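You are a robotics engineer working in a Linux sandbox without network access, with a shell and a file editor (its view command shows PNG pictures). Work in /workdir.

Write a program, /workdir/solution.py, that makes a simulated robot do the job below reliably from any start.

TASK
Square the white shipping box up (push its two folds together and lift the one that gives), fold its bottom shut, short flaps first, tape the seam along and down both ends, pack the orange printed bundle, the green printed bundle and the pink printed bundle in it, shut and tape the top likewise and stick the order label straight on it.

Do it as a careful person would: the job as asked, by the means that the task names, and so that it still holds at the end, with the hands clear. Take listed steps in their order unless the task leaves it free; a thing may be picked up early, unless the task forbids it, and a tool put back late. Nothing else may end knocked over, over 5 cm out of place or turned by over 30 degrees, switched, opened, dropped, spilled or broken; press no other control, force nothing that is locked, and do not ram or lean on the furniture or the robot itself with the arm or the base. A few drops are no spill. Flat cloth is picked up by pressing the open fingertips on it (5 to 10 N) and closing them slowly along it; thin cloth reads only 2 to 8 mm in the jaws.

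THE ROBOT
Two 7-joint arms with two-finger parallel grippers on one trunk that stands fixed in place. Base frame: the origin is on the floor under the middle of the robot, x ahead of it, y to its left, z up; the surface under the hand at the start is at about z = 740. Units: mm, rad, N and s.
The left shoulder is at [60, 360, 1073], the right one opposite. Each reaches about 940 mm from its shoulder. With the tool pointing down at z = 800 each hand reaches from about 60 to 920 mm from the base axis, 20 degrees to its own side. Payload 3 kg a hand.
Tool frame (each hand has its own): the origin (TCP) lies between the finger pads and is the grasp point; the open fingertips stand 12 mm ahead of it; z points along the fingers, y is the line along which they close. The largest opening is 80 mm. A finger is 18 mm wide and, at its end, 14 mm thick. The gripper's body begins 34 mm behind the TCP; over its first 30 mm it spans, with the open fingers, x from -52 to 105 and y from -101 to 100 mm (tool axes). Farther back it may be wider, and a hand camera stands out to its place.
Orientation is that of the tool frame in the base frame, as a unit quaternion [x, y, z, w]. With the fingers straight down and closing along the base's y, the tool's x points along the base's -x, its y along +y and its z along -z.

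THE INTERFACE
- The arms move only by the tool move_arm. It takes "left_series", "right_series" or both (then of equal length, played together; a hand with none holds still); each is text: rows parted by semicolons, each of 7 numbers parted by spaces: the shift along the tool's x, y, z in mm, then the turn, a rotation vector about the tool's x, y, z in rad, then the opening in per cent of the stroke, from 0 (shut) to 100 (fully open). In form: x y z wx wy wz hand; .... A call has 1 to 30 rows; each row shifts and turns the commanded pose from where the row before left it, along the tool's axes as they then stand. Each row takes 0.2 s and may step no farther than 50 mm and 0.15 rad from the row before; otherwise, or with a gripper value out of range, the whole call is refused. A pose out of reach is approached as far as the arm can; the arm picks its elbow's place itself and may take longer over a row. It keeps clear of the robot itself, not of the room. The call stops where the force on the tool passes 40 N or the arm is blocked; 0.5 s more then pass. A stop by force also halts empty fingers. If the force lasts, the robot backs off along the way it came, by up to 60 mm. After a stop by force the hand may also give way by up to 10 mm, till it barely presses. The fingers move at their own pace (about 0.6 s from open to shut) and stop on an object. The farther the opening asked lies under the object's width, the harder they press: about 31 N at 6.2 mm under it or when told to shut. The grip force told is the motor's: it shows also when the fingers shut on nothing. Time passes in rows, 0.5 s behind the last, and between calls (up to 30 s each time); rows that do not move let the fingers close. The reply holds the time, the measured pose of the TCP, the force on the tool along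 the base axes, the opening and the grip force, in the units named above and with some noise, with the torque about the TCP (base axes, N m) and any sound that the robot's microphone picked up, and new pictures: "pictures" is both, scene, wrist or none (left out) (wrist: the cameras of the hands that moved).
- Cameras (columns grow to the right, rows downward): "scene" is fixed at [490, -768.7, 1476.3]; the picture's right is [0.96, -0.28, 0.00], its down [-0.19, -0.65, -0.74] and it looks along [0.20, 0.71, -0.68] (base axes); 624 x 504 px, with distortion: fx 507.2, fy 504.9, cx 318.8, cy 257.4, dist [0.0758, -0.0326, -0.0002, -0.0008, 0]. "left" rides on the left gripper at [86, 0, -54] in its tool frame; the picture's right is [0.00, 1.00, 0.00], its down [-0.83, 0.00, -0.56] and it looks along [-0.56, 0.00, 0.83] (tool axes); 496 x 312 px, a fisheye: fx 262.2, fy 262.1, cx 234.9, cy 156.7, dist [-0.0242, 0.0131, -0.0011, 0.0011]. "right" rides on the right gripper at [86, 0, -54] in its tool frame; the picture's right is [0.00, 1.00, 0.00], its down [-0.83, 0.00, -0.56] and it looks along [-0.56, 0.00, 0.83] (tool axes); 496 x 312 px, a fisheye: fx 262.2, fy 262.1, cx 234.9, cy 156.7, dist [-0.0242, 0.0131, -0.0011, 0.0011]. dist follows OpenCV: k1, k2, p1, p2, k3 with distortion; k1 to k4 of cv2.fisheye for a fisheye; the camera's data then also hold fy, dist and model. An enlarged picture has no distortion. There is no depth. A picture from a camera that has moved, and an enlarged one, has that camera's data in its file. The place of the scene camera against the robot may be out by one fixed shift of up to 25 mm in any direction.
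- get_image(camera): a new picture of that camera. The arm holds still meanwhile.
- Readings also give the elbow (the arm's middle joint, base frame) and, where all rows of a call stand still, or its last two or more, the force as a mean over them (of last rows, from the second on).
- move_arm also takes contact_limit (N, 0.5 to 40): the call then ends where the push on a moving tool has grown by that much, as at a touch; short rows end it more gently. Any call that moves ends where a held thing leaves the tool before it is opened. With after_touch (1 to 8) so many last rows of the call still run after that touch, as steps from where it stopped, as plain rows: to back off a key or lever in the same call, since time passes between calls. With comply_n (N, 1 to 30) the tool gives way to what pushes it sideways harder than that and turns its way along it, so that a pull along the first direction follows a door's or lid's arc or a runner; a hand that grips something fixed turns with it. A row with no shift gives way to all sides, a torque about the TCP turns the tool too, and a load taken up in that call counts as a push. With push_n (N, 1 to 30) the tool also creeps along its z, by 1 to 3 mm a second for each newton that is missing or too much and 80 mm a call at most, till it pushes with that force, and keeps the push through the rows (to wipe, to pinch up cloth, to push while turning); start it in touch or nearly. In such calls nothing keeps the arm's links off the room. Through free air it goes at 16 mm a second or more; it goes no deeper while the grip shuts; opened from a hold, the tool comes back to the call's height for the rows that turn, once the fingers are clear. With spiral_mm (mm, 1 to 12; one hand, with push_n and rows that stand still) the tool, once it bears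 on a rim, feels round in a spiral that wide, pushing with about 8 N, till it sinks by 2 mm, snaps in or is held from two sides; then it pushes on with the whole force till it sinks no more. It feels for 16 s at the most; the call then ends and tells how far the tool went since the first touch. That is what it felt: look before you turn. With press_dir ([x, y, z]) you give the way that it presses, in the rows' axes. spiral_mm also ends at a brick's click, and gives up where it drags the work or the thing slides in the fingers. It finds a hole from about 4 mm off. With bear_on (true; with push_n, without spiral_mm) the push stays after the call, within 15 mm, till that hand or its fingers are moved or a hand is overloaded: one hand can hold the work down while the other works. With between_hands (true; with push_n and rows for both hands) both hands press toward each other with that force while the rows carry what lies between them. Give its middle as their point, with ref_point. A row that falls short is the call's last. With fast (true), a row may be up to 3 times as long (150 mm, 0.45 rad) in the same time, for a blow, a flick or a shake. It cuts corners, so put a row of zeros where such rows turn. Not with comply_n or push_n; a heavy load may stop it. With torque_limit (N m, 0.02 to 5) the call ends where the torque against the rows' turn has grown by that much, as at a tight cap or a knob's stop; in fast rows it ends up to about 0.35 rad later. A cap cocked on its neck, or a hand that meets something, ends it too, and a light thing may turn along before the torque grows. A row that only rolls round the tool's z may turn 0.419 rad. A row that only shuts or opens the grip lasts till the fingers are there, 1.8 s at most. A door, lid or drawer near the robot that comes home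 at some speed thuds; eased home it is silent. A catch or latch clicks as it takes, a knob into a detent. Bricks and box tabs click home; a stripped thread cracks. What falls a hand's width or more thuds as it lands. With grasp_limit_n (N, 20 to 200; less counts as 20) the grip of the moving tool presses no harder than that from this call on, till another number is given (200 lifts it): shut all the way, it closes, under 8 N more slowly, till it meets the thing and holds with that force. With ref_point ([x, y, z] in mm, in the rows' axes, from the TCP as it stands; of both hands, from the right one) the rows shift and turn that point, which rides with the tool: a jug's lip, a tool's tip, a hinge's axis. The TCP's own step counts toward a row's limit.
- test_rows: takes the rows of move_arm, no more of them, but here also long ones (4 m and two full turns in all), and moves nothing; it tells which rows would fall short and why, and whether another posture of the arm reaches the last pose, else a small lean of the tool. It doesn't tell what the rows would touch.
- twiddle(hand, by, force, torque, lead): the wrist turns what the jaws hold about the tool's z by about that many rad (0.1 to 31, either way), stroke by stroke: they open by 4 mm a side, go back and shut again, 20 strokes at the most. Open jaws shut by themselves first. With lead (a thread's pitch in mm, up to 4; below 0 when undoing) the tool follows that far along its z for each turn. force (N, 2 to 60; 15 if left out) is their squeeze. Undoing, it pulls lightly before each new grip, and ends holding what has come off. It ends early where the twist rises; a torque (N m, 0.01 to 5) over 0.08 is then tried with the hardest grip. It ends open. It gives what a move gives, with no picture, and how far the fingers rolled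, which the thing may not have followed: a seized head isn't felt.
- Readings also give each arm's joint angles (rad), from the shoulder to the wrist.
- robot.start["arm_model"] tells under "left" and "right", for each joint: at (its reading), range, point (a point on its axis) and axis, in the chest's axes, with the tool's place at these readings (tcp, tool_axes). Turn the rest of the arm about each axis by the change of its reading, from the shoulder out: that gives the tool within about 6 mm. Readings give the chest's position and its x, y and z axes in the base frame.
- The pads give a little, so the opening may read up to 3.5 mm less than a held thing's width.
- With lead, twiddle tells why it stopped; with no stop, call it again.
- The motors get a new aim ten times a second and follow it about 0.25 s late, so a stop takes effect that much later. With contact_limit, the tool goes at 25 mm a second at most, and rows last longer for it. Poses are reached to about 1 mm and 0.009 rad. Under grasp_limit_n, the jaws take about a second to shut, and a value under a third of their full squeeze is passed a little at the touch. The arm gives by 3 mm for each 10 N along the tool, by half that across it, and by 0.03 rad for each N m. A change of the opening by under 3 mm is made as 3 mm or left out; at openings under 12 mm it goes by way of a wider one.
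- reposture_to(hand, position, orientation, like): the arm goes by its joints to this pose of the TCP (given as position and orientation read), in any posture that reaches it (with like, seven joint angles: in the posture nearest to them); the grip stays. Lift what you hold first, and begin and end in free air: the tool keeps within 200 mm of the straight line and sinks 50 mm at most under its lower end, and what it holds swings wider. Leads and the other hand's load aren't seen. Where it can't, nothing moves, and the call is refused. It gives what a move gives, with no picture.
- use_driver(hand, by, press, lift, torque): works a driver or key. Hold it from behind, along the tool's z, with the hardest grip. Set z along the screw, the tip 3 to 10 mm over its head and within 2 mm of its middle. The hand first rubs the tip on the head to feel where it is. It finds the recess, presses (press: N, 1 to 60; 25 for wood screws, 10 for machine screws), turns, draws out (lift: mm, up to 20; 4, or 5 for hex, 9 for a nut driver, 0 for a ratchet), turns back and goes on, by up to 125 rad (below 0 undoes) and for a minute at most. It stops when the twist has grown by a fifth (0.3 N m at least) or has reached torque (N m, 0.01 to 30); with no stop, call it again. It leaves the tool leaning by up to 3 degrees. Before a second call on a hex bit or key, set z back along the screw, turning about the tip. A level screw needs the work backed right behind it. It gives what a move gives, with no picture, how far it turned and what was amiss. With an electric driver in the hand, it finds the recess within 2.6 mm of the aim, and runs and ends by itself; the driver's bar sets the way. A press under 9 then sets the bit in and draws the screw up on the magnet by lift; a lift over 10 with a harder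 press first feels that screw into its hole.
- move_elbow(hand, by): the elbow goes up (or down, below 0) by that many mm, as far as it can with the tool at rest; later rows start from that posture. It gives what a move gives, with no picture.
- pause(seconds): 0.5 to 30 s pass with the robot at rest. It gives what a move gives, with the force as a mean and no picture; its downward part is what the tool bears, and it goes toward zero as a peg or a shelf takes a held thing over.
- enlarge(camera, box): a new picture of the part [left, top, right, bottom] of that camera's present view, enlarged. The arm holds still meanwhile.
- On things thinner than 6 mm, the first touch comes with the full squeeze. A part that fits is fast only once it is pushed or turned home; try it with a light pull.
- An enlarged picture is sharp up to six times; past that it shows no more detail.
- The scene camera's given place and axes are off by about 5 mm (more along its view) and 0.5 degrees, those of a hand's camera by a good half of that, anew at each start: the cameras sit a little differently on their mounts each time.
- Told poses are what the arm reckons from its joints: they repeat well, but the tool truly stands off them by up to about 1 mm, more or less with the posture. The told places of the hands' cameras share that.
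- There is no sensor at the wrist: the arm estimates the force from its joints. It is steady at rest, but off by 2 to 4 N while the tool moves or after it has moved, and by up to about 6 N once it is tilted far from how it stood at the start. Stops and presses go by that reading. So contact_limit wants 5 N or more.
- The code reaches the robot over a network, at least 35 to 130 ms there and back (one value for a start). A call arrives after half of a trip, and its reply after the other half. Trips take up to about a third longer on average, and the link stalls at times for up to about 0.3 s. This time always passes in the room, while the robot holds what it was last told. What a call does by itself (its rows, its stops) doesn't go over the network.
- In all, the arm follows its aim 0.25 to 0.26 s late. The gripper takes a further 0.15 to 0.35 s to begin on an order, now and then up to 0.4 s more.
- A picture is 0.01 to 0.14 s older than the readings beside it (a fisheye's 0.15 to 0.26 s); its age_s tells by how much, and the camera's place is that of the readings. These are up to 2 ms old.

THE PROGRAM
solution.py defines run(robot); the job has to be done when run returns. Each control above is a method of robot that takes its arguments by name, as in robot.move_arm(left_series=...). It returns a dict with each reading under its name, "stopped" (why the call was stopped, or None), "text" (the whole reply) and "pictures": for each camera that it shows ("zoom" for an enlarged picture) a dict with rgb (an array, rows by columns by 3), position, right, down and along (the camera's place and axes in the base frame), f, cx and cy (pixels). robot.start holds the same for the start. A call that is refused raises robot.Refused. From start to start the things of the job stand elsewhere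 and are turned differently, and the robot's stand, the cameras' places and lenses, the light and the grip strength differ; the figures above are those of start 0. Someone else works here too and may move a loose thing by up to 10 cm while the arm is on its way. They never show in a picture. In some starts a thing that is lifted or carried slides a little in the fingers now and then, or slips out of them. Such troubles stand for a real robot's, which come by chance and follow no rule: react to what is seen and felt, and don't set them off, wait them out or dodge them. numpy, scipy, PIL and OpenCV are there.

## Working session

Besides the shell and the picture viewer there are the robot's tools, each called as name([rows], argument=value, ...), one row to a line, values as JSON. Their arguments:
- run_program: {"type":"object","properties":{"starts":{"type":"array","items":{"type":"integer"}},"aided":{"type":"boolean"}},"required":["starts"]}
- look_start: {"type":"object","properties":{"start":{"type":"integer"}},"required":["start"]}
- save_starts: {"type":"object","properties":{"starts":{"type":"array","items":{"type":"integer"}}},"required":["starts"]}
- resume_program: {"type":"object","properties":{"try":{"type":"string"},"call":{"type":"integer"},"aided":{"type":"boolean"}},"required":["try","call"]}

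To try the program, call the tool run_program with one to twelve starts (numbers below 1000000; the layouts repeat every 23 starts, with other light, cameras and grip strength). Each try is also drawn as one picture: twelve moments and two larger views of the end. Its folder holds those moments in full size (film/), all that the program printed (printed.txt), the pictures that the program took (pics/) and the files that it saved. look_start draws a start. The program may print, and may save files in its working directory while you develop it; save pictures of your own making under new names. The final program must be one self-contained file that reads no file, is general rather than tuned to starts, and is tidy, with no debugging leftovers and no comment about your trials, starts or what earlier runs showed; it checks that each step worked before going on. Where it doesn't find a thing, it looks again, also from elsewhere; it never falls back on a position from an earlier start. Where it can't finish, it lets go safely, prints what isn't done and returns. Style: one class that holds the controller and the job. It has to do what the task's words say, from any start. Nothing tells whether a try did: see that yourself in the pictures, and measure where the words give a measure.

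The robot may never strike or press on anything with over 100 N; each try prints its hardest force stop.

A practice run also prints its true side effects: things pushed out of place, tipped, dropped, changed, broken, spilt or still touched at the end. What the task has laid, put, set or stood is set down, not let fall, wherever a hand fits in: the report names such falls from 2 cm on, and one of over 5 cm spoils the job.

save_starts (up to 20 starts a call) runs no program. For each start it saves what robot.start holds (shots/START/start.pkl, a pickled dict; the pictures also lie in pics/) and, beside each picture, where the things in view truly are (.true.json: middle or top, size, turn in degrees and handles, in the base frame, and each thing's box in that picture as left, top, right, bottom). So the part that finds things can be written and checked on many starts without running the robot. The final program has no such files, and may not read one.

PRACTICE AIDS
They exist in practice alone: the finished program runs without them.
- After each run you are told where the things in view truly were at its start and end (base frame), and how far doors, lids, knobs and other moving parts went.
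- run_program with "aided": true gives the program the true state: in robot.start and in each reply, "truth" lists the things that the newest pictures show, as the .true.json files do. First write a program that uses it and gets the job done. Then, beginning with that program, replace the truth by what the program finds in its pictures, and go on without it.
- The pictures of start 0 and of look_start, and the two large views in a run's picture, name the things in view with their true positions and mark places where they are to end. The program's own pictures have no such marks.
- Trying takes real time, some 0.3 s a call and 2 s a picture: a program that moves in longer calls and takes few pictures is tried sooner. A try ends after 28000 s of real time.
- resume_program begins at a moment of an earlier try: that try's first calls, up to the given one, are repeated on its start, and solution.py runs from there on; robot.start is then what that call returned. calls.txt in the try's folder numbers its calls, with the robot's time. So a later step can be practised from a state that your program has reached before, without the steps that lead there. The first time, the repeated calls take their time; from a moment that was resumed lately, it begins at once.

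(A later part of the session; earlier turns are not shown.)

run_program(starts=[225,240,241,242,243,244,245,246,247,248,249])

```text
start 225: the program ran to its end; ended at 1146 s after 441 calls; force stops 0; side effects: none; picture: runs/147_start225/film.png
truly, at the start (base frame, mm): white shipping box middle [712.0, 105.0, 742.0], turned -87.0 degrees; orange printed bundle middle [764.0, 314.0, 754.0], turned -2.0 degrees; white shipping box inside top [673.0, 103.0, 823.0], turned -87.0 degrees; green printed bundle middle [761.0, 396.0, 754.0], turned -1.0 degrees; pink printed bundle middle [815.0, 539.0, 754.0], turned 26.0 degrees; order label middle [883.0, -445.0, 815.0], turned -112.0 degrees; white shipping box back bottom flap middle [635.0, -60.0, 751.0], turned to 0.0 degrees (shut 90.0, open 0.0); white shipping box back wall middle [721.0, -55.0, 751.0], turned to 178.0 degrees (shut 90.0, open 0.0); red tape gun middle [772.0, -263.0, 769.0], turned 11.0 degrees; white shipping box back top flap middle [808.0, -50.0, 751.0], turned to 0.0 degrees (shut 90.0, open 0.0); white shipping box left bottom flap middle [627.0, 155.0, 748.0], turned to 0.0 degrees (shut 90.0, open 0.0); white shipping box left wall middle [709.0, 160.0, 748.0], turned to 2.0 degrees (shut 90.0, open 0.0); white shipping box front bottom flap middle [626.0, 100.0, 742.0], turned to 0.0 degrees (shut 90.0, open 0.0); white shipping box left top flap middle [791.0, 165.0, 748.0], turned to 0.0 degrees (shut 90.0, open 0.0); white shipping box front top flap middle [798.0, 110.0, 742.0], turned to 0.0 degrees (shut 90.0, open 0.0); label feeder middle [907.0, -455.0, 777.0], turned -112.0 degrees
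truly, at the end (base frame, mm): white shipping box middle [661.0, -72.0, 787.0], turned 166.0 degrees; order label middle [678.0, -27.0, 835.0], turned -103.0 degrees; white shipping box right top flap middle [586.0, 32.0, 829.0], turned to 89.9 degrees (shut 90.0, open 0.0); white shipping box back top flap middle [687.0, 49.0, 833.0], turned to 90.2 degrees (shut 90.0, open 0.0); white shipping box front top flap middle [671.0, -32.0, 833.0], turned to 90.2 degrees (shut 90.0, open 0.0); white shipping box right wall middle [546.0, 41.0, 787.0], turned to 88.6 degrees (shut 90.0, open 0.0); white shipping box back wall middle [697.0, 88.0, 787.0], turned to 91.4 degrees (shut 90.0, open 0.0)
truly, parts that move: white shipping box back bottom flap turns from 90 (shut) to 0 (open) degrees: 0 at the start, -0.2 to 90.4 on the way, 90 at the end; white shipping box back wall turns from 90 (shut) to 0 (open) degrees: 178 at the start, 45 to 178 on the way, 91.4 at the end; white shipping box back top flap turns from 90 (shut) to 0 (open) degrees: 0 at the start, -145.6 to 90.3 on the way, 90.2 at the end; white shipping box left bottom flap turns from 90 (shut) to 0 (open) degrees: 0 at the start, 0 to 153 on the way, 89.7 at the end; white shipping box left wall turns from 90 (shut) to 0 (open) degrees: 2 at the start, 2 to 135 on the way, 88.6 at the end; white shipping box front bottom flap turns from 90 (shut) to 0 (open) degrees: 0 at the start, 0 to 90.4 on the way, 90 at the end; white shipping box left top flap turns from 90 (shut) to 0 (open) degrees: 0 at the start, 0 to 122.3 on the way, 89.9 at the end; white shipping box front top flap turns from 90 (shut) to 0 (open) degrees: 0 at the start, -147.9 to 90.3 on the way, 90.2 at the end
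The box is packed, taped and labelled.

start 240: the program ran to its end; ended at 1159 s after 442 calls; force stops 1, the hardest at 40 N; side effects: none; picture: runs/147_start240/film.png
truly, at the start (base frame, mm): white shipping box middle [728.0, 143.0, 742.0], turned -99.0 degrees; orange printed bundle middle [744.0, 346.0, 754.0], turned -174.0 degrees; white shipping box inside top [689.0, 150.0, 823.0], turned -99.0 degrees; green printed bundle middle [785.0, 444.0, 754.0], turned -1.0 degrees; pink printed bundle middle [719.0, 562.0, 754.0], turned 160.0 degrees; order label middle [756.0, -412.0, 815.0], turned -81.0 degrees; white shipping box back bottom flap middle [617.0, -1.0, 751.0], turned to 0.0 degrees (shut 90.0, open 0.0); white shipping box back wall middle [702.0, -15.0, 751.0], turned to 178.0 degrees (shut 90.0, open 0.0); white shipping box right bottom flap middle [612.0, -56.0, 745.0], turned to -0.0 degrees (shut 90.0, open 0.0); white shipping box back top flap middle [787.0, -28.0, 751.0], turned to 0.0 degrees (shut 90.0, open 0.0); white shipping box front bottom flap middle [642.0, 157.0, 742.0], turned to 0.0 degrees (shut 90.0, open 0.0); white shipping box left bottom flap middle [655.0, 211.0, 748.0], turned to 0.0 degrees (shut 90.0, open 0.0); red tape gun middle [779.0, -245.0, 769.0], turned 5.0 degrees; white shipping box front top flap middle [813.0, 129.0, 742.0], turned to 0.0 degrees (shut 90.0, open 0.0); white shipping box left wall middle [737.0, 198.0, 748.0], turned to 2.0 degrees (shut 90.0, open 0.0); white shipping box left top flap middle [818.0, 184.0, 748.0], turned to 0.0 degrees (shut 90.0, open 0.0)
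truly, at the end (base frame, mm): white shipping box middle [639.0, -51.0, 787.0], turned 167.0 degrees; order label middle [646.0, -5.0, 835.0], turned -102.0 degrees; white shipping box right top flap middle [562.0, 51.0, 829.0], turned to 89.9 degrees (shut 90.0, open 0.0); white shipping box back top flap middle [664.0, 69.0, 833.0], turned to 90.2 degrees (shut 90.0, open 0.0); white shipping box right wall middle [523.0, 59.0, 787.0], turned to 89.3 degrees (shut 90.0, open 0.0); white shipping box back wall middle [673.0, 109.0, 787.0], turned to 90.7 degrees (shut 90.0, open 0.0); white shipping box front top flap middle [648.0, -11.0, 833.0], turned to 90.2 degrees (shut 90.0, open 0.0)
truly, parts that move: white shipping box back bottom flap turns from 90 (shut) to 0 (open) degrees: 0 at the start, -0.2 to 90.5 on the way, 90 at the end; white shipping box back wall turns from 90 (shut) to 0 (open) degrees: 178 at the start, 45 to 178 on the way, 90.7 at the end; white shipping box right bottom flap turns from 90 (shut) to 0 (open) degrees: -0 at the start, -0 to 153.2 on the way, 89.8 at the end; white shipping box back top flap turns from 90 (shut) to 0 (open) degrees: 0 at the start, -146 to 90.3 on the way, 90.2 at the end; white shipping box front bottom flap turns from 90 (shut) to 0 (open) degrees: 0 at the start, -0.1 to 90.5 on the way, 90 at the end; white shipping box left bottom flap turns from 90 (shut) to 0 (open) degrees: 0 at the start, 0 to 154.6 on the way, 89.7 at the end; white shipping box front top flap turns from 90 (shut) to 0 (open) degrees: 0 at the start, -148.2 to 90.3 on the way, 90.2 at the end; white shipping box left wall turns from 90 (shut) to 0 (open) degrees: 2 at the start, 2 to 135 on the way, 89.3 at the end
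The box is packed, taped and labelled.

start 241: the program ran to its end; ended at 1189 s after 439 calls; force stops 0; side effects: none; picture: runs/147_start241/film.png
truly, at the start (base frame, mm): orange printed bundle middle [777.0, 271.0, 754.0], turned 3.0 degrees; white shipping box inside top [696.0, 88.0, 823.0], turned -87.0 degrees; green printed bundle middle [734.0, 340.0, 754.0], turned -1.0 degrees; pink printed bundle middle [707.0, 462.0, 754.0], turned 148.0 degrees; order label middle [731.0, -485.0, 815.0], turned -102.0 degrees; white shipping box right bottom flap middle [663.0, -128.0, 745.0], turned to -0.0 degrees (shut 90.0, open 0.0); white shipping box back bottom flap middle [657.0, -73.0, 751.0], turned to 0.0 degrees (shut 90.0, open 0.0); red tape gun middle [741.0, -297.0, 769.0], turned -6.0 degrees; white shipping box right wall middle [746.0, -125.0, 745.0], turned to 2.0 degrees (shut 90.0, open 0.0); white shipping box back wall middle [743.0, -69.0, 751.0], turned to 178.0 degrees (shut 90.0, open 0.0); white shipping box left bottom flap middle [651.0, 142.0, 748.0], turned to 0.0 degrees (shut 90.0, open 0.0); white shipping box right top flap middle [828.0, -121.0, 745.0], turned to -0.0 degrees (shut 90.0, open 0.0); white shipping box back top flap middle [829.0, -66.0, 751.0], turned to 0.0 degrees (shut 90.0, open 0.0); white shipping box front bottom flap middle [649.0, 86.0, 742.0], turned to 0.0 degrees (shut 90.0, open 0.0); white shipping box left wall middle [733.0, 145.0, 748.0], turned to 2.0 degrees (shut 90.0, open 0.0); label feeder middle [756.0, -491.0, 777.0], turned -102.0 degrees
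truly, at the end (base frame, mm): white shipping box middle [632.0, -117.0, 787.0], turned 167.0 degrees; order label middle [638.0, -73.0, 835.0], turned -103.0 degrees; white shipping box front top flap middle [641.0, -78.0, 833.0], turned to 90.2 degrees (shut 90.0, open 0.0); white shipping box right top flap middle [556.0, -15.0, 829.0], turned to 89.9 degrees (shut 90.0, open 0.0); red tape gun middle [743.0, -297.0, 769.0], turned -7.0 degrees; white shipping box back top flap middle [658.0, 3.0, 833.0], turned to 90.2 degrees (shut 90.0, open 0.0); white shipping box left top flap middle [743.0, -60.0, 829.0], turned to 89.9 degrees (shut 90.0, open 0.0)
truly, parts that move: white shipping box right bottom flap turns from 90 (shut) to 0 (open) degrees: -0 at the start, -0 to 152.1 on the way, 89.7 at the end; white shipping box back bottom flap turns from 90 (shut) to 0 (open) degrees: 0 at the start, -0.2 to 90.4 on the way, 90 at the end; white shipping box right wall turns from 90 (shut) to 0 (open) degrees: 2 at the start, 2 to 135 on the way, 89.3 at the end; white shipping box back wall turns from 90 (shut) to 0 (open) degrees: 178 at the start, 45 to 178 on the way, 90.7 at the end; white shipping box left bottom flap turns from 90 (shut) to 0 (open) degrees: 0 at the start, 0 to 154.3 on the way, 89.7 at the end; white shipping box right top flap turns from 90 (shut) to 0 (open) degrees: -0 at the start, -0 to 126 on the way, 89.9 at the end; white shipping box back top flap turns from 90 (shut) to 0 (open) degrees: 0 at the start, -144.6 to 90.3 on the way, 90.2 at the end; white shipping box front bottom flap turns from 90 (shut) to 0 (open) degrees: 0 at the start, -0.1 to 90.5 on the way, 90 at the end
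The box is packed, taped and labelled.

start 242: the program ran to its end; ended at 1066 s after 411 calls; force stops 0; side effects: none; picture: runs/147_start242/film.png
truly, at the start (base frame, mm): white shipping box middle [697.0, 0.0, 742.0], turned -77.0 degrees; orange printed bundle middle [865.0, 190.0, 754.0], turned 176.0 degrees; white shipping box inside top [659.0, -9.0, 823.0], turned -77.0 degrees; green printed bundle middle [837.0, 299.0, 754.0], turned -8.0 degrees; pink printed bundle middle [776.0, 466.0, 754.0], turned -23.0 degrees; order label middle [715.0, -538.0, 815.0], turned -98.0 degrees; white shipping box back bottom flap middle [649.0, -175.0, 751.0], turned to 0.0 degrees (shut 90.0, open 0.0); white shipping box right bottom flap middle [666.0, -228.0, 745.0], turned to -0.0 degrees (shut 90.0, open 0.0); white shipping box back wall middle [733.0, -156.0, 751.0], turned to 178.0 degrees (shut 90.0, open 0.0); white shipping box right wall middle [746.0, -210.0, 745.0], turned to 2.0 degrees (shut 90.0, open 0.0); white shipping box front bottom flap middle [613.0, -20.0, 742.0], turned to 0.0 degrees (shut 90.0, open 0.0); white shipping box left bottom flap middle [604.0, 35.0, 748.0], turned to 0.0 degrees (shut 90.0, open 0.0); white shipping box left wall middle [685.0, 53.0, 748.0], turned to 2.0 degrees (shut 90.0, open 0.0); white shipping box back top flap middle [818.0, -136.0, 751.0], turned to 0.0 degrees (shut 90.0, open 0.0); red tape gun middle [772.0, -345.0, 769.0], turned 4.0 degrees; white shipping box left top flap middle [765.0, 72.0, 748.0], turned to 0.0 degrees (shut 90.0, open 0.0)
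truly, at the end (base frame, mm): white shipping box middle [667.0, -145.0, 787.0], turned 166.0 degrees; order label middle [678.0, -103.0, 835.0], turned -104.0 degrees; white shipping box front top flap middle [677.0, -106.0, 833.0], turned to 90.2 degrees (shut 90.0, open 0.0); white shipping box right top flap middle [593.0, -42.0, 829.0], turned to 89.9 degrees (shut 90.0, open 0.0); white shipping box right wall middle [554.0, -32.0, 787.0], turned to 89.0 degrees (shut 90.0, open 0.0); white shipping box back top flap middle [695.0, -26.0, 833.0], turned to 90.1 degrees (shut 90.0, open 0.0)
truly, parts that move: white shipping box back bottom flap turns from 90 (shut) to 0 (open) degrees: 0 at the start, -0.4 to 90.5 on the way, 90 at the end; white shipping box right bottom flap turns from 90 (shut) to 0 (open) degrees: -0 at the start, -0 to 155.9 on the way, 89.7 at the end; white shipping box back wall turns from 90 (shut) to 0 (open) degrees: 178 at the start, 45 to 178 on the way, 91 at the end; white shipping box right wall turns from 90 (shut) to 0 (open) degrees: 2 at the start, 2 to 135 on the way, 89 at the end; white shipping box front bottom flap turns from 90 (shut) to 0 (open) degrees: 0 at the start, -0.2 to 90.5 on the way, 90 at the end; white shipping box left bottom flap turns from 90 (shut) to 0 (open) degrees: 0 at the start, 0 to 152.7 on the way, 89.7 at the end; white shipping box left wall turns from 90 (shut) to 0 (open) degrees: 2 at the start, 2 to 135 on the way, 89 at the end; white shipping box back top flap turns from 90 (shut) to 0 (open) degrees: 0 at the start, -143.2 to 90.3 on the way, 90.1 at the end
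The box is packed, taped and labelled.

start 243: the program ran to its end; ended at 1228 s after 481 calls; force stops 0; side effects: none; picture: runs/147_start243/film.png
truly, at the start (base frame, mm): white shipping box middle [703.0, 20.0, 742.0], turned -90.0 degrees; orange printed bundle middle [728.0, 215.0, 754.0], turned 1.0 degrees; white shipping box inside top [663.0, 20.0, 823.0], turned -90.0 degrees; green printed bundle middle [734.0, 290.0, 754.0], turned -1.0 degrees; pink printed bundle middle [751.0, 448.0, 754.0], turned 126.0 degrees; order label middle [773.0, -515.0, 815.0], turned -90.0 degrees; white shipping box back wall middle [703.0, -140.0, 751.0], turned to 178.0 degrees (shut 90.0, open 0.0); white shipping box back bottom flap middle [617.0, -140.0, 751.0], turned to 0.0 degrees (shut 90.0, open 0.0); white shipping box back top flap middle [789.0, -140.0, 751.0], turned to 0.0 degrees (shut 90.0, open 0.0); white shipping box front bottom flap middle [617.0, 20.0, 742.0], turned to 0.0 degrees (shut 90.0, open 0.0); red tape gun middle [742.0, -376.0, 769.0], turned 2.0 degrees; white shipping box front top flap middle [789.0, 20.0, 742.0], turned to 0.0 degrees (shut 90.0, open 0.0); white shipping box left wall middle [703.0, 75.0, 748.0], turned to 2.0 degrees (shut 90.0, open 0.0); white shipping box left bottom flap middle [621.0, 75.0, 748.0], turned to 0.0 degrees (shut 90.0, open 0.0); white shipping box left top flap middle [785.0, 75.0, 748.0], turned to 0.0 degrees (shut 90.0, open 0.0); box leaflet middle [1042.0, -60.0, 873.0], turned -90.0 degrees
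truly, at the end (base frame, mm): white shipping box middle [635.0, -151.0, 787.0], turned 163.0 degrees; order label middle [645.0, -108.0, 835.0], turned -106.0 degrees; white shipping box front top flap middle [647.0, -112.0, 833.0], turned to 90.2 degrees (shut 90.0, open 0.0); white shipping box right top flap middle [567.0, -45.0, 829.0], turned to 89.9 degrees (shut 90.0, open 0.0); white shipping box back top flap middle [670.0, -33.0, 833.0], turned to 90.2 degrees (shut 90.0, open 0.0); red tape gun middle [720.0, -342.0, 769.0], turned 3.0 degrees; white shipping box left top flap middle [751.0, -100.0, 829.0], turned to 89.9 degrees (shut 90.0, open 0.0); white shipping box right wall middle [528.0, -33.0, 787.0], turned to 89.8 degrees (shut 90.0, open 0.0)
truly, parts that move: white shipping box back wall turns from 90 (shut) to 0 (open) degrees: 178 at the start, 45 to 178 on the way, 90.2 at the end; white shipping box back bottom flap turns from 90 (shut) to 0 (open) degrees: 0 at the start, -0.2 to 90.6 on the way, 90 at the end; white shipping box back top flap turns from 90 (shut) to 0 (open) degrees: 0 at the start, -144.7 to 90.3 on the way, 90.2 at the end; white shipping box front bottom flap turns from 90 (shut) to 0 (open) degrees: 0 at the start, -0.6 to 90.5 on the way, 90 at the end; white shipping box front top flap turns from 90 (shut) to 0 (open) degrees: 0 at the start, -148.7 to 90.3 on the way, 90.2 at the end; white shipping box left wall turns from 90 (shut) to 0 (open) degrees: 2 at the start, 2 to 135 on the way, 89.8 at the end; white shipping box left bottom flap turns from 90 (shut) to 0 (open) degrees: 0 at the start, 0 to 154.7 on the way, 89.7 at the end; white shipping box left top flap turns from 90 (shut) to 0 (open) degrees: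 0 at the start, 0 to 124.4 on the way, 89.9 at the end
The box is packed, taped and labelled.

start 244: the program ran to its end; ended at 1124 s after 418 calls; force stops 0; side effects: none; picture: runs/147_start244/film.png
truly, at the start (base frame, mm): white shipping box middle [753.0, 20.0, 742.0], turned -90.0 degrees; orange printed bundle middle [719.0, 241.0, 754.0], turned -31.0 degrees; white shipping box inside top [713.0, 20.0, 823.0], turned -90.0 degrees; green printed bundle middle [827.0, 454.0, 754.0], turned 2.0 degrees; pink printed bundle middle [790.0, 365.0, 754.0], turned 0.0 degrees; order label middle [823.0, -515.0, 815.0], turned -90.0 degrees; white shipping box back bottom flap middle [667.0, -140.0, 751.0], turned to 0.0 degrees (shut 90.0, open 0.0); white shipping box right bottom flap middle [671.0, -195.0, 745.0], turned to -0.0 degrees (shut 90.0, open 0.0); white shipping box back wall middle [753.0, -140.0, 751.0], turned to 178.0 degrees (shut 90.0, open 0.0); white shipping box right wall middle [753.0, -195.0, 745.0], turned to 2.0 degrees (shut 90.0, open 0.0); white shipping box front bottom flap middle [667.0, 20.0, 742.0], turned to 0.0 degrees (shut 90.0, open 0.0); white shipping box left bottom flap middle [671.0, 75.0, 748.0], turned to 0.0 degrees (shut 90.0, open 0.0); white shipping box back top flap middle [839.0, -140.0, 751.0], turned to 0.0 degrees (shut 90.0, open 0.0); white shipping box right top flap middle [835.0, -195.0, 745.0], turned to -0.0 degrees (shut 90.0, open 0.0); white shipping box left wall middle [753.0, 75.0, 748.0], turned to 2.0 degrees (shut 90.0, open 0.0); white shipping box front top flap middle [839.0, 20.0, 742.0], turned to 0.0 degrees (shut 90.0, open 0.0)
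truly, at the end (base frame, mm): white shipping box middle [669.0, -140.0, 787.0], turned 165.0 degrees; order label middle [686.0, -97.0, 835.0], turned -105.0 degrees; white shipping box front top flap middle [679.0, -100.0, 833.0], turned to 90.2 degrees (shut 90.0, open 0.0); white shipping box right top flap middle [596.0, -36.0, 829.0], turned to 89.9 degrees (shut 90.0, open 0.0); white shipping box right wall middle [557.0, -26.0, 787.0], turned to 89.8 degrees (shut 90.0, open 0.0); white shipping box back top flap middle [700.0, -21.0, 833.0], turned to 90.2 degrees (shut 90.0, open 0.0)
truly, parts that move: white shipping box back bottom flap turns from 90 (shut) to 0 (open) degrees: 0 at the start, -0.1 to 90.5 on the way, 90 at the end; white shipping box right bottom flap turns from 90 (shut) to 0 (open) degrees: -0 at the start, -0 to 154.5 on the way, 89.7 at the end; white shipping box back wall turns from 90 (shut) to 0 (open) degrees: 178 at the start, 45 to 178 on the way, 90.2 at the end; white shipping box right wall turns from 90 (shut) to 0 (open) degrees: 2 at the start, 2 to 135 on the way, 89.8 at the end; white shipping box front bottom flap turns from 90 (shut) to 0 (open) degrees: 0 at the start, -0.4 to 90.5 on the way, 90 at the end; white shipping box left bottom flap turns from 90 (shut) to 0 (open) degrees: 0 at the start, 0 to 152.9 on the way, 89.7 at the end; white shipping box back top flap turns from 90 (shut) to 0 (open) degrees: 0 at the start, -144.6 to 90.3 on the way, 90.2 at the end; white shipping box right top flap turns from 90 (shut) to 0 (open) degrees: -0 at the start, -0 to 107.5 on the way, 89.9 at the end
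The box is packed, taped and labelled.

start 245: the program ran to its end; ended at 1101 s after 423 calls; force stops 0; side effects: none; picture: runs/147_start245/film.png
truly, at the start (base frame, mm): white shipping box middle [703.0, 20.0, 742.0], turned -90.0 degrees; orange printed bundle middle [728.0, 215.0, 754.0], turned 1.0 degrees; white shipping box inside top [663.0, 20.0, 823.0], turned -90.0 degrees; green printed bundle middle [734.0, 290.0, 754.0], turned -1.0 degrees; pink printed bundle middle [794.0, 407.0, 754.0], turned -10.0 degrees; order label middle [773.0, -515.0, 815.0], turned -90.0 degrees; white shipping box back bottom flap middle [617.0, -140.0, 751.0], turned to 0.0 degrees (shut 90.0, open 0.0); white shipping box right bottom flap middle [621.0, -195.0, 745.0], turned to -0.0 degrees (shut 90.0, open 0.0); white shipping box back wall middle [703.0, -140.0, 751.0], turned to 178.0 degrees (shut 90.0, open 0.0); white shipping box right wall middle [703.0, -195.0, 745.0], turned to 2.0 degrees (shut 90.0, open 0.0); white shipping box right top flap middle [785.0, -195.0, 745.0], turned to -0.0 degrees (shut 90.0, open 0.0); white shipping box back top flap middle [789.0, -140.0, 751.0], turned to 0.0 degrees (shut 90.0, open 0.0); white shipping box front bottom flap middle [617.0, 20.0, 742.0], turned to 0.0 degrees (shut 90.0, open 0.0); red tape gun middle [742.0, -376.0, 769.0], turned 2.0 degrees; white shipping box left bottom flap middle [621.0, 75.0, 748.0], turned to 0.0 degrees (shut 90.0, open 0.0); white shipping box left wall middle [703.0, 75.0, 748.0], turned to 2.0 degrees (shut 90.0, open 0.0)
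truly, at the end (base frame, mm): white shipping box middle [632.0, -144.0, 787.0], turned 165.0 degrees; order label middle [648.0, -100.0, 835.0], turned -105.0 degrees; white shipping box front top flap middle [643.0, -105.0, 833.0], turned to 90.2 degrees (shut 90.0, open 0.0); white shipping box right top flap middle [561.0, -40.0, 829.0], turned to 89.9 degrees (shut 90.0, open 0.0); red tape gun middle [724.0, -342.0, 769.0], turned 3.0 degrees; white shipping box back top flap middle [664.0, -25.0, 833.0], turned to 90.2 degrees (shut 90.0, open 0.0); white shipping box left top flap middle [746.0, -90.0, 829.0], turned to 89.9 degrees (shut 90.0, open 0.0); white shipping box right wall middle [521.0, -29.0, 787.0], turned to 89.6 degrees (shut 90.0, open 0.0)
truly, parts that move: white shipping box back bottom flap turns from 90 (shut) to 0 (open) degrees: 0 at the start, -0.2 to 90.5 on the way, 90 at the end; white shipping box right bottom flap turns from 90 (shut) to 0 (open) degrees: -0 at the start, -0 to 152.9 on the way, 89.7 at the end; white shipping box back wall turns from 90 (shut) to 0 (open) degrees: 178 at the start, 45 to 178 on the way, 90.4 at the end; white shipping box right wall turns from 90 (shut) to 0 (open) degrees: 2 at the start, 2 to 135 on the way, 89.6 at the end; white shipping box right top flap turns from 90 (shut) to 0 (open) degrees: -0 at the start, -0 to 123.7 on the way, 89.9 at the end; white shipping box back top flap turns from 90 (shut) to 0 (open) degrees: 0 at the start, -144.1 to 90.3 on the way, 90.2 at the end; white shipping box front bottom flap turns from 90 (shut) to 0 (open) degrees: 0 at the start, 0 to 90.5 on the way, 90 at the end; white shipping box left bottom flap turns from 90 (shut) to 0 (open)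 degrees: 0 at the start, 0 to 154.6 on the way, 89.7 at the end
The box is packed, taped and labelled.

start 246: the program ran to its end; ended at 1196 s after 464 calls; force stops 0; side effects: none; picture: runs/147_start246/film.png
truly, at the start (base frame, mm): white shipping box middle [693.0, -30.0, 742.0], turned -90.0 degrees; orange printed bundle middle [783.0, 159.0, 754.0], turned 5.0 degrees; white shipping box inside top [653.0, -30.0, 823.0], turned -90.0 degrees; green printed bundle middle [763.0, 240.0, 754.0], turned 176.0 degrees; pink printed bundle middle [922.0, 374.0, 754.0], turned -167.0 degrees; order label middle [768.0, -615.0, 815.0], turned -70.0 degrees; white shipping box right bottom flap middle [611.0, -245.0, 745.0], turned to -0.0 degrees (shut 90.0, open 0.0); white shipping box back bottom flap middle [607.0, -190.0, 751.0], turned to 0.0 degrees (shut 90.0, open 0.0); white shipping box right wall middle [694.0, -245.0, 745.0], turned to 2.0 degrees (shut 90.0, open 0.0); white shipping box back wall middle [694.0, -190.0, 751.0], turned to 178.0 degrees (shut 90.0, open 0.0); white shipping box right top flap middle [776.0, -245.0, 745.0], turned to -0.0 degrees (shut 90.0, open 0.0); white shipping box back top flap middle [780.0, -189.0, 751.0], turned to 0.0 degrees (shut 90.0, open 0.0); white shipping box left bottom flap middle [610.0, 25.0, 748.0], turned to 0.0 degrees (shut 90.0, open 0.0); white shipping box left wall middle [692.0, 25.0, 748.0], turned to 2.0 degrees (shut 90.0, open 0.0); white shipping box front bottom flap middle [606.0, -30.0, 742.0], turned to 0.0 degrees (shut 90.0, open 0.0); white shipping box left top flap middle [775.0, 26.0, 748.0], turned to 0.0 degrees (shut 90.0, open 0.0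)
truly, at the end (base frame, mm): white shipping box middle [661.0, -164.0, 787.0], turned 162.0 degrees; order label middle [674.0, -123.0, 835.0], turned -107.0 degrees; white shipping box front top flap middle [673.0, -125.0, 833.0], turned to 90.2 degrees (shut 90.0, open 0.0); white shipping box right top flap middle [593.0, -57.0, 829.0], turned to 89.9 degrees (shut 90.0, open 0.0); white shipping box back top flap middle [697.0, -47.0, 833.0], turned to 90.2 degrees (shut 90.0, open 0.0); white shipping box right wall middle [555.0, -45.0, 787.0], turned to 89.5 degrees (shut 90.0, open 0.0); white shipping box left top flap middle [777.0, -115.0, 829.0], turned to 89.9 degrees (shut 90.0, open 0.0)
truly, parts that move: white shipping box right bottom flap turns from 90 (shut) to 0 (open) degrees: -0 at the start, -0 to 154.1 on the way, 89.7 at the end; white shipping box back bottom flap turns from 90 (shut) to 0 (open) degrees: 0 at the start, -0.1 to 90.5 on the way, 90 at the end; white shipping box right wall turns from 90 (shut) to 0 (open) degrees: 2 at the start, 2 to 135 on the way, 89.5 at the end; white shipping box back wall turns from 90 (shut) to 0 (open) degrees: 178 at the start, 45 to 178 on the way, 90.5 at the end; white shipping box right top flap turns from 90 (shut) to 0 (open) degrees: -0 at the start, -0 to 127 on the way, 89.9 at the end; white shipping box back top flap turns from 90 (shut) to 0 (open) degrees: 0 at the start, -144.2 to 90.3 on the way, 90.2 at the end; white shipping box left bottom flap turns from 90 (shut) to 0 (open) degrees: 0 at the start, 0 to 149.9 on the way, 89.7 at the end; white shipping box left wall turns from 90 (shut) to 0 (open) degrees: 2 at the start, 2 to 135 on the way, 89.5 at the end
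The box is packed, taped and labelled.

start 247: the program ran to its end; ended at 1143 s after 423 calls; force stops 0; side effects: none; picture: runs/147_start247/film.png
truly, at the start (base frame, mm): white shipping box middle [679.0, -3.0, 742.0], turned -85.0 degrees; orange printed bundle middle [758.0, 202.0, 754.0], turned -1.0 degrees; white shipping box inside top [640.0, -6.0, 823.0], turned -85.0 degrees; green printed bundle middle [782.0, 281.0, 754.0], turned -2.0 degrees; pink printed bundle middle [839.0, 389.0, 754.0], turned -16.0 degrees; order label middle [785.0, -551.0, 815.0], turned -85.0 degrees; white shipping box back bottom flap middle [606.0, -169.0, 751.0], turned to 0.0 degrees (shut 90.0, open 0.0); white shipping box right bottom flap middle [614.0, -224.0, 745.0], turned to -0.0 degrees (shut 90.0, open 0.0); white shipping box back wall middle [692.0, -162.0, 751.0], turned to 178.0 degrees (shut 90.0, open 0.0); white shipping box front bottom flap middle [593.0, -10.0, 742.0], turned to 0.0 degrees (shut 90.0, open 0.0); white shipping box back top flap middle [778.0, -155.0, 751.0], turned to 0.0 degrees (shut 90.0, open 0.0); white shipping box left bottom flap middle [593.0, 46.0, 748.0], turned to 0.0 degrees (shut 90.0, open 0.0); white shipping box left wall middle [675.0, 52.0, 748.0], turned to 2.0 degrees (shut 90.0, open 0.0); white shipping box front top flap middle [765.0, 4.0, 742.0], turned to 0.0 degrees (shut 90.0, open 0.0); white shipping box left top flap middle [757.0, 59.0, 748.0], turned to 0.0 degrees (shut 90.0, open 0.0); red tape gun middle [786.0, -372.0, 769.0], turned 11.0 degrees
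truly, at the end (base frame, mm): white shipping box middle [662.0, -134.0, 787.0], turned 161.0 degrees; order label middle [677.0, -91.0, 835.0], turned -109.0 degrees; white shipping box front top flap middle [675.0, -95.0, 833.0], turned to 90.2 degrees (shut 90.0, open 0.0); white shipping box right top flap middle [598.0, -25.0, 829.0], turned to 89.9 degrees (shut 90.0, open 0.0); white shipping box back top flap middle [702.0, -17.0, 833.0], turned to 90.2 degrees (shut 90.0, open 0.0); white shipping box right wall middle [559.0, -12.0, 787.0], turned to 89.8 degrees (shut 90.0, open 0.0)
truly, parts that move: white shipping box back bottom flap turns from 90 (shut) to 0 (open) degrees: 0 at the start, -0.2 to 90.5 on the way, 90 at the end; white shipping box right bottom flap turns from 90 (shut) to 0 (open) degrees: -0 at the start, -0 to 151.6 on the way, 89.8 at the end; white shipping box back wall turns from 90 (shut) to 0 (open) degrees: 178 at the start, 45 to 178 on the way, 90.2 at the end; white shipping box front bottom flap turns from 90 (shut) to 0 (open) degrees: 0 at the start, -0.4 to 90.5 on the way, 90 at the end; white shipping box back top flap turns from 90 (shut) to 0 (open) degrees: 0 at the start, -143.7 to 90.3 on the way, 90.2 at the end; white shipping box left bottom flap turns from 90 (shut) to 0 (open) degrees: 0 at the start, 0 to 153 on the way, 89.7 at the end; white shipping box left wall turns from 90 (shut) to 0 (open) degrees: 2 at the start, 2 to 135 on the way, 89.8 at the end; white shipping box front top flap turns from 90 (shut) to 0 (open) degrees: 0 at the start, -147.6 to 90.3 on the way, 90.2 at the end
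The box is packed, taped and labelled.

start 248: the program ran to its end; ended at 259 s after 76 calls; force stops 1, the hardest at 40 N; side effects: none; picture: runs/147_start248/film.png
truly, at the start (base frame, mm): white shipping box middle [712.0, 105.0, 742.0], turned -87.0 degrees; orange printed bundle middle [764.0, 314.0, 754.0], turned -2.0 degrees; white shipping box inside top [673.0, 103.0, 823.0], turned -87.0 degrees; green printed bundle middle [761.0, 396.0, 754.0], turned -1.0 degrees; pink printed bundle middle [815.0, 539.0, 754.0], turned 26.0 degrees; order label middle [883.0, -445.0, 815.0], turned -112.0 degrees; white shipping box back bottom flap middle [635.0, -60.0, 751.0], turned to 0.0 degrees (shut 90.0, open 0.0); white shipping box right bottom flap middle [642.0, -114.0, 745.0], turned to -0.0 degrees (shut 90.0, open 0.0); white shipping box back wall middle [721.0, -55.0, 751.0], turned to 178.0 degrees (shut 90.0, open 0.0); white shipping box right wall middle [725.0, -110.0, 745.0], turned to 2.0 degrees (shut 90.0, open 0.0); white shipping box left bottom flap middle [627.0, 155.0, 748.0], turned to 0.0 degrees (shut 90.0, open 0.0); white shipping box back top flap middle [808.0, -50.0, 751.0], turned to 0.0 degrees (shut 90.0, open 0.0); red tape gun middle [772.0, -263.0, 769.0], turned 11.0 degrees; white shipping box front bottom flap middle [626.0, 100.0, 742.0], turned to 0.0 degrees (shut 90.0, open 0.0); white shipping box left wall middle [709.0, 160.0, 748.0], turned to 2.0 degrees (shut 90.0, open 0.0); white shipping box front top flap middle [798.0, 110.0, 742.0], turned to 0.0 degrees (shut 90.0, open 0.0)
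truly, at the end (base frame, mm): white shipping box middle [652.0, 44.0, 742.0], turned -90.0 degrees; orange printed bundle middle [764.0, 314.0, 754.0], turned -2.0 degrees; green printed bundle middle [761.0, 396.0, 754.0], turned -1.0 degrees; pink printed bundle middle [815.0, 539.0, 754.0], turned 26.0 degrees; order label middle [883.0, -445.0, 815.0], turned -112.0 degrees; white shipping box back bottom flap middle [565.0, -50.0, 874.0], turned to 0.0 degrees (shut 90.0, open 0.0); white shipping box left bottom flap middle [571.0, 134.0, 809.0], turned to 0.0 degrees (shut 90.0, open 0.0); white shipping box right bottom flap middle [569.0, -139.0, 807.0], turned to -0.1 degrees (shut 90.0, open 0.0); white shipping box back wall middle [652.0, -51.0, 874.0], turned to 126.5 degrees (shut 90.0, open 0.0); white shipping box right wall middle [651.0, -140.0, 807.0], turned to 53.5 degrees (shut 90.0, open 0.0); white shipping box left wall middle [653.0, 133.0, 809.0], turned to 53.5 degrees (shut 90.0, open 0.0); white shipping box back top flap middle [738.0, -51.0, 875.0], turned to -1.1 degrees (shut 90.0, open 0.0); white shipping box right top flap middle [734.0, -140.0, 807.0], turned to 1.0 degrees (shut 90.0, open 0.0); white shipping box left top flap middle [735.0, 133.0, 809.0], turned to 0.0 degrees (shut 90.0, open 0.0)
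truly, parts that move: white shipping box back bottom flap turns from 90 (shut) to 0 (open) degrees: 0 at the start, 0 to 0 on the way, 0 at the end; white shipping box right bottom flap turns from 90 (shut) to 0 (open) degrees: -0 at the start, -0.1 to -0 on the way, -0.1 at the end; white shipping box back wall turns from 90 (shut) to 0 (open) degrees: 178 at the start, 45 to 178 on the way, 126.5 at the end; white shipping box right wall turns from 90 (shut) to 0 (open) degrees: 2 at the start, 2 to 135 on the way, 53.5 at the end; white shipping box left bottom flap turns from 90 (shut) to 0 (open) degrees: 0 at the start, 0 to 0 on the way, 0 at the end; white shipping box back top flap turns from 90 (shut) to 0 (open) degrees: 0 at the start, -1.5 to 0 on the way, -1.1 at the end; white shipping box front bottom flap turns from 90 (shut) to 0 (open) degrees: 0 at the start, 0 to 0.1 on the way, 0.1 at the end; white shipping box left wall turns from 90 (shut) to 0 (open) degrees: 2 at the start, 2 to 135 on the way, 53.5 at the end
Could not open the flat box: stopped in row 4 (left hand): the force on the tool passed its limit at 40 N (the readings are from after the stop); the commanded pose is now the measured one.
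Not done: open the flat box, stand it bottom up, fold the short bottom flaps, carry it to its place, shut and tape the bottom, turn it over, spread the top flaps, pack the orange bundle, pack the green bundle, pack the pink bundle, fold the short top flaps, shut and tape the top, stick the label on, take the hands away.

start 249: the program ran to its end; ended at 1135 s after 430 calls; force stops 0; side effects: none; picture: runs/147_start249/film.png
truly, at the start (base frame, mm): white shipping box middle [682.0, -6.0, 742.0], turned -83.0 degrees; orange printed bundle middle [747.0, 210.0, 754.0], turned 3.0 degrees; white shipping box inside top [642.0, -11.0, 823.0], turned -83.0 degrees; green printed bundle middle [927.0, 296.0, 754.0], turned -178.0 degrees; pink printed bundle middle [785.0, 449.0, 754.0], turned -8.0 degrees; order label middle [737.0, -538.0, 815.0], turned -81.0 degrees; white shipping box back bottom flap middle [615.0, -175.0, 751.0], turned to 0.0 degrees (shut 90.0, open 0.0); white shipping box right bottom flap middle [625.0, -229.0, 745.0], turned to -0.0 degrees (shut 90.0, open 0.0); white shipping box front bottom flap middle [596.0, -16.0, 742.0], turned to 0.0 degrees (shut 90.0, open 0.0); white shipping box back wall middle [700.0, -165.0, 751.0], turned to 178.0 degrees (shut 90.0, open 0.0); white shipping box left bottom flap middle [593.0, 39.0, 748.0], turned to 0.0 degrees (shut 90.0, open 0.0); white shipping box right wall middle [707.0, -220.0, 745.0], turned to 2.0 degrees (shut 90.0, open 0.0); white shipping box left wall middle [675.0, 49.0, 748.0], turned to 2.0 degrees (shut 90.0, open 0.0); white shipping box back top flap middle [786.0, -155.0, 751.0], turned to 0.0 degrees (shut 90.0, open 0.0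); white shipping box front top flap middle [767.0, 4.0, 742.0], turned to 0.0 degrees (shut 90.0, open 0.0); white shipping box left top flap middle [757.0, 59.0, 748.0], turned to 0.0 degrees (shut 90.0, open 0.0)
truly, at the end (base frame, mm): white shipping box middle [661.0, -138.0, 787.0], turned 162.0 degrees; order label middle [669.0, -95.0, 835.0], turned -109.0 degrees; white shipping box front top flap middle [674.0, -100.0, 833.0], turned to 90.2 degrees (shut 90.0, open 0.0); white shipping box right top flap middle [597.0, -31.0, 829.0], turned to 89.9 degrees (shut 90.0, open 0.0); white shipping box back top flap middle [702.0, -22.0, 833.0], turned to 90.2 degrees (shut 90.0, open 0.0); white shipping box right wall middle [558.0, -18.0, 787.0], turned to 90.6 degrees (shut 90.0, open 0.0); white shipping box left top flap middle [779.0, -91.0, 829.0], turned to 89.9 degrees (shut 90.0, open 0.0)
truly, parts that move: white shipping box back bottom flap turns from 90 (shut) to 0 (open) degrees: 0 at the start, -0.1 to 90.4 on the way, 90 at the end; white shipping box right bottom flap turns from 90 (shut) to 0 (open) degrees: -0 at the start, -0 to 150.9 on the way, 89.7 at the end; white shipping box front bottom flap turns from 90 (shut) to 0 (open) degrees: 0 at the start, 0 to 90.4 on the way, 90 at the end; white shipping box back wall turns from 90 (shut) to 0 (open) degrees: 178 at the start, 45 to 178 on the way, 89.4 at the end; white shipping box left bottom flap turns from 90 (shut) to 0 (open) degrees: 0 at the start, 0 to 153.4 on the way, 89.7 at the end; white shipping box right wall turns from 90 (shut) to 0 (open) degrees: 2 at the start, 2 to 135 on the way, 90.6 at the end; white shipping box left wall turns from 90 (shut) to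 0 (open) degrees: 2 at the start, 2 to 135 on the way, 90.6 at the end; white shipping box back top flap turns from 90 (shut) to 0 (open) degrees: 0 at the start, -145.6 to 90.3 on the way, 90.2 at the end
The box is packed, taped and labelled.
```

```bash
cd /workdir/dev; awk '{printf "%s:%s:%s ", $1,$2,substr($4,1,4)}' ../runs/147_start248/calls.txt; echo; ls ../runs/147_start248/pics | grep png | tr '\n' ' '; echo; ls ../runs/147_start240/pics | grep png | sed 's/_left.png/L/;s/_right.png/R/' | tr '\n' ' '; echo; sed -n 262,297p ../src/b_vision.py
```

```text
1:0.1:get_ 2:0.2:get_ 3:1.4:move 4:3.2:repo 5:4.9:repo 6:4.9:get_ 7:5.0:get_ 8:6.9:move 9:7.0:get_ 10:7.0:get_ 11:29.0:move 12:29.1:get_ 13:29.1:get_ 14:33.0:move 15:34.3:move 16:36.5:move 17:39.0:move 18:40.1:move 19:42.3:move 20:42.3:get_ 21:42.4:get_ 22:47.1:move 23:48.4:move 24:50.5:move 25:54.9:move 26:61.4:move 27:63.4:move 28:93.9:paus 29:100.5:move 30:101.8:move 31:103.2:move 32:105.9:move 33:107.9:move 34:107.9:get_ 35:108.0:get_ 36:111.8:move 37:113.2:move 38:115.3:move 39:116.1:move 40:122.8:move 41:124.9:move 42:155.5:paus 43:162.0:move 44:163.4:move 45:164.7:move 46:167.6:move 47:169.6:move 48:169.6:get_ 49:169.6:get_ 50:173.5:move 51:174.8:move 52:177.0:move 53:178.5:move 54:185.1:move 55:187.0:move 56:217.5:paus 57:224.1:move 58:225.4:move 59:226.8:move 60:229.5:move 61:231.5:move 62:231.5:get_ 63:231.6:get_ 64:235.1:move 65:236.7:move 66:238.9:move 67:241.0:move 68:243.6:repo 69:246.3:repo 70:250.1:move 71:250.1:get_ 72:250.2:get_ 73:253.1:move 74:253.9:move 75:256.4:repo 76:258.9:repo 
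000_left.png 000_right.png 000_scene.png 001_left.png 002_right.png 006_left.png 007_right.png 010_left.png 011_right.png 014_left.png 015_right.png 024_left.png 025_right.png 044_left.png 045_right.png 062_left.png 063_right.png 080_left.png 081_right.png 090_left.png 091_right.png 
000L 000R 000_scene.png 001L 002R 007L 008R 010L 011R 014L 015R 024L 025R 034L 035R 054L 055R 077L 078R 087L 088R 093L 094R 096L 097R 111L 112R 126R 131R 141R 152R 162R 165R 220R 222L 223R 243L 244R 251L 252R 257L 269R 277L 278R 283L 296R 304L 305R 311L 323R 331L 332R 345L 346R 370R 375R 378R 429R 431L 432R 436R 446R 448L 462R 485L 486R 
    return ([edge('tape', corners[-1], corners[1], Y, 7)]
            + [edge('tape', corner - 12.0 * Y, corner, end * X, 6) for end, corner in corners.items()])


def table_model(_):
    return [edge('warm', [0.0, -600.0, TABLE], [0.0, 600.0, TABLE], -X, 80)]


def tape_model(height):
    return [edge('tape', [-130.0, aside, height], [130.0, aside, height], count=13) for aside in (-12.0, 12.0)]


# The states of the box: model, its shape and the shape's span, least match, and the hands' height for a look.
STATES = {
    'flat': (flat_model, 0.0, 0.0, 0.6, 1030.0),
    'sleeve': (sleeve_model, 60.0, 40.0, 0.45, 1100.0),
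    'upturned': (upturned_model, 90.0, 20.0, 0.33, 1170.0),
    'half shut': (half_shut_model, 0.0, 0.0, 0.55, 1170.0),
    'bottom ajar': (partial(long_flaps_model, 'bottom'), -50.0, 20.0, 0.4, 1170.0),
    'bottom shut': (shut_model, CREASES['bottom'][1] + CARD / 2, 0.0, 0.6, 1100.0),
    'upright': (upright_model, 0.0, 0.0, 0.33, 1090.0),
    'spread': (partial(long_flaps_model, 'top'), 78.0, 12.0, 0.55, 1090.0),
    'top ajar': (partial(long_flaps_model, 'top'), -35.0, 25.0, 0.35, 1090.0),
    'top shut': (shut_model, CREASES['top'][1] + CARD / 2, 0.0, 0.65, 1020.0),
}
# The things on the table: model and least match for each way to lie, and the middle and spans of where they may be.
OVERTURNED = [(partial(overturned_model, width, TABLE + height), 0.55) for width, height in SECTIONS]
THINGS = {
    'gun': ([(gun_model, 0.68), (overturned_gun_model, 0.77), (askew_gun_model, 0.62)],
            (720.0, -300.0, 0.0), (250.0, 350.0, 180.0)),
    'label': ([(label_model, 0.5)], (800.0, -520.0, 0.0), (220.0, 220.0, 45.0)),
    **{colour: ([(partial(bundle_model, colour), 0.38), *OVERTURNED], (770.0, 230.0, 0.0), (230.0, 470.0, 90.0))
       for colour in COLOURS},
}
```

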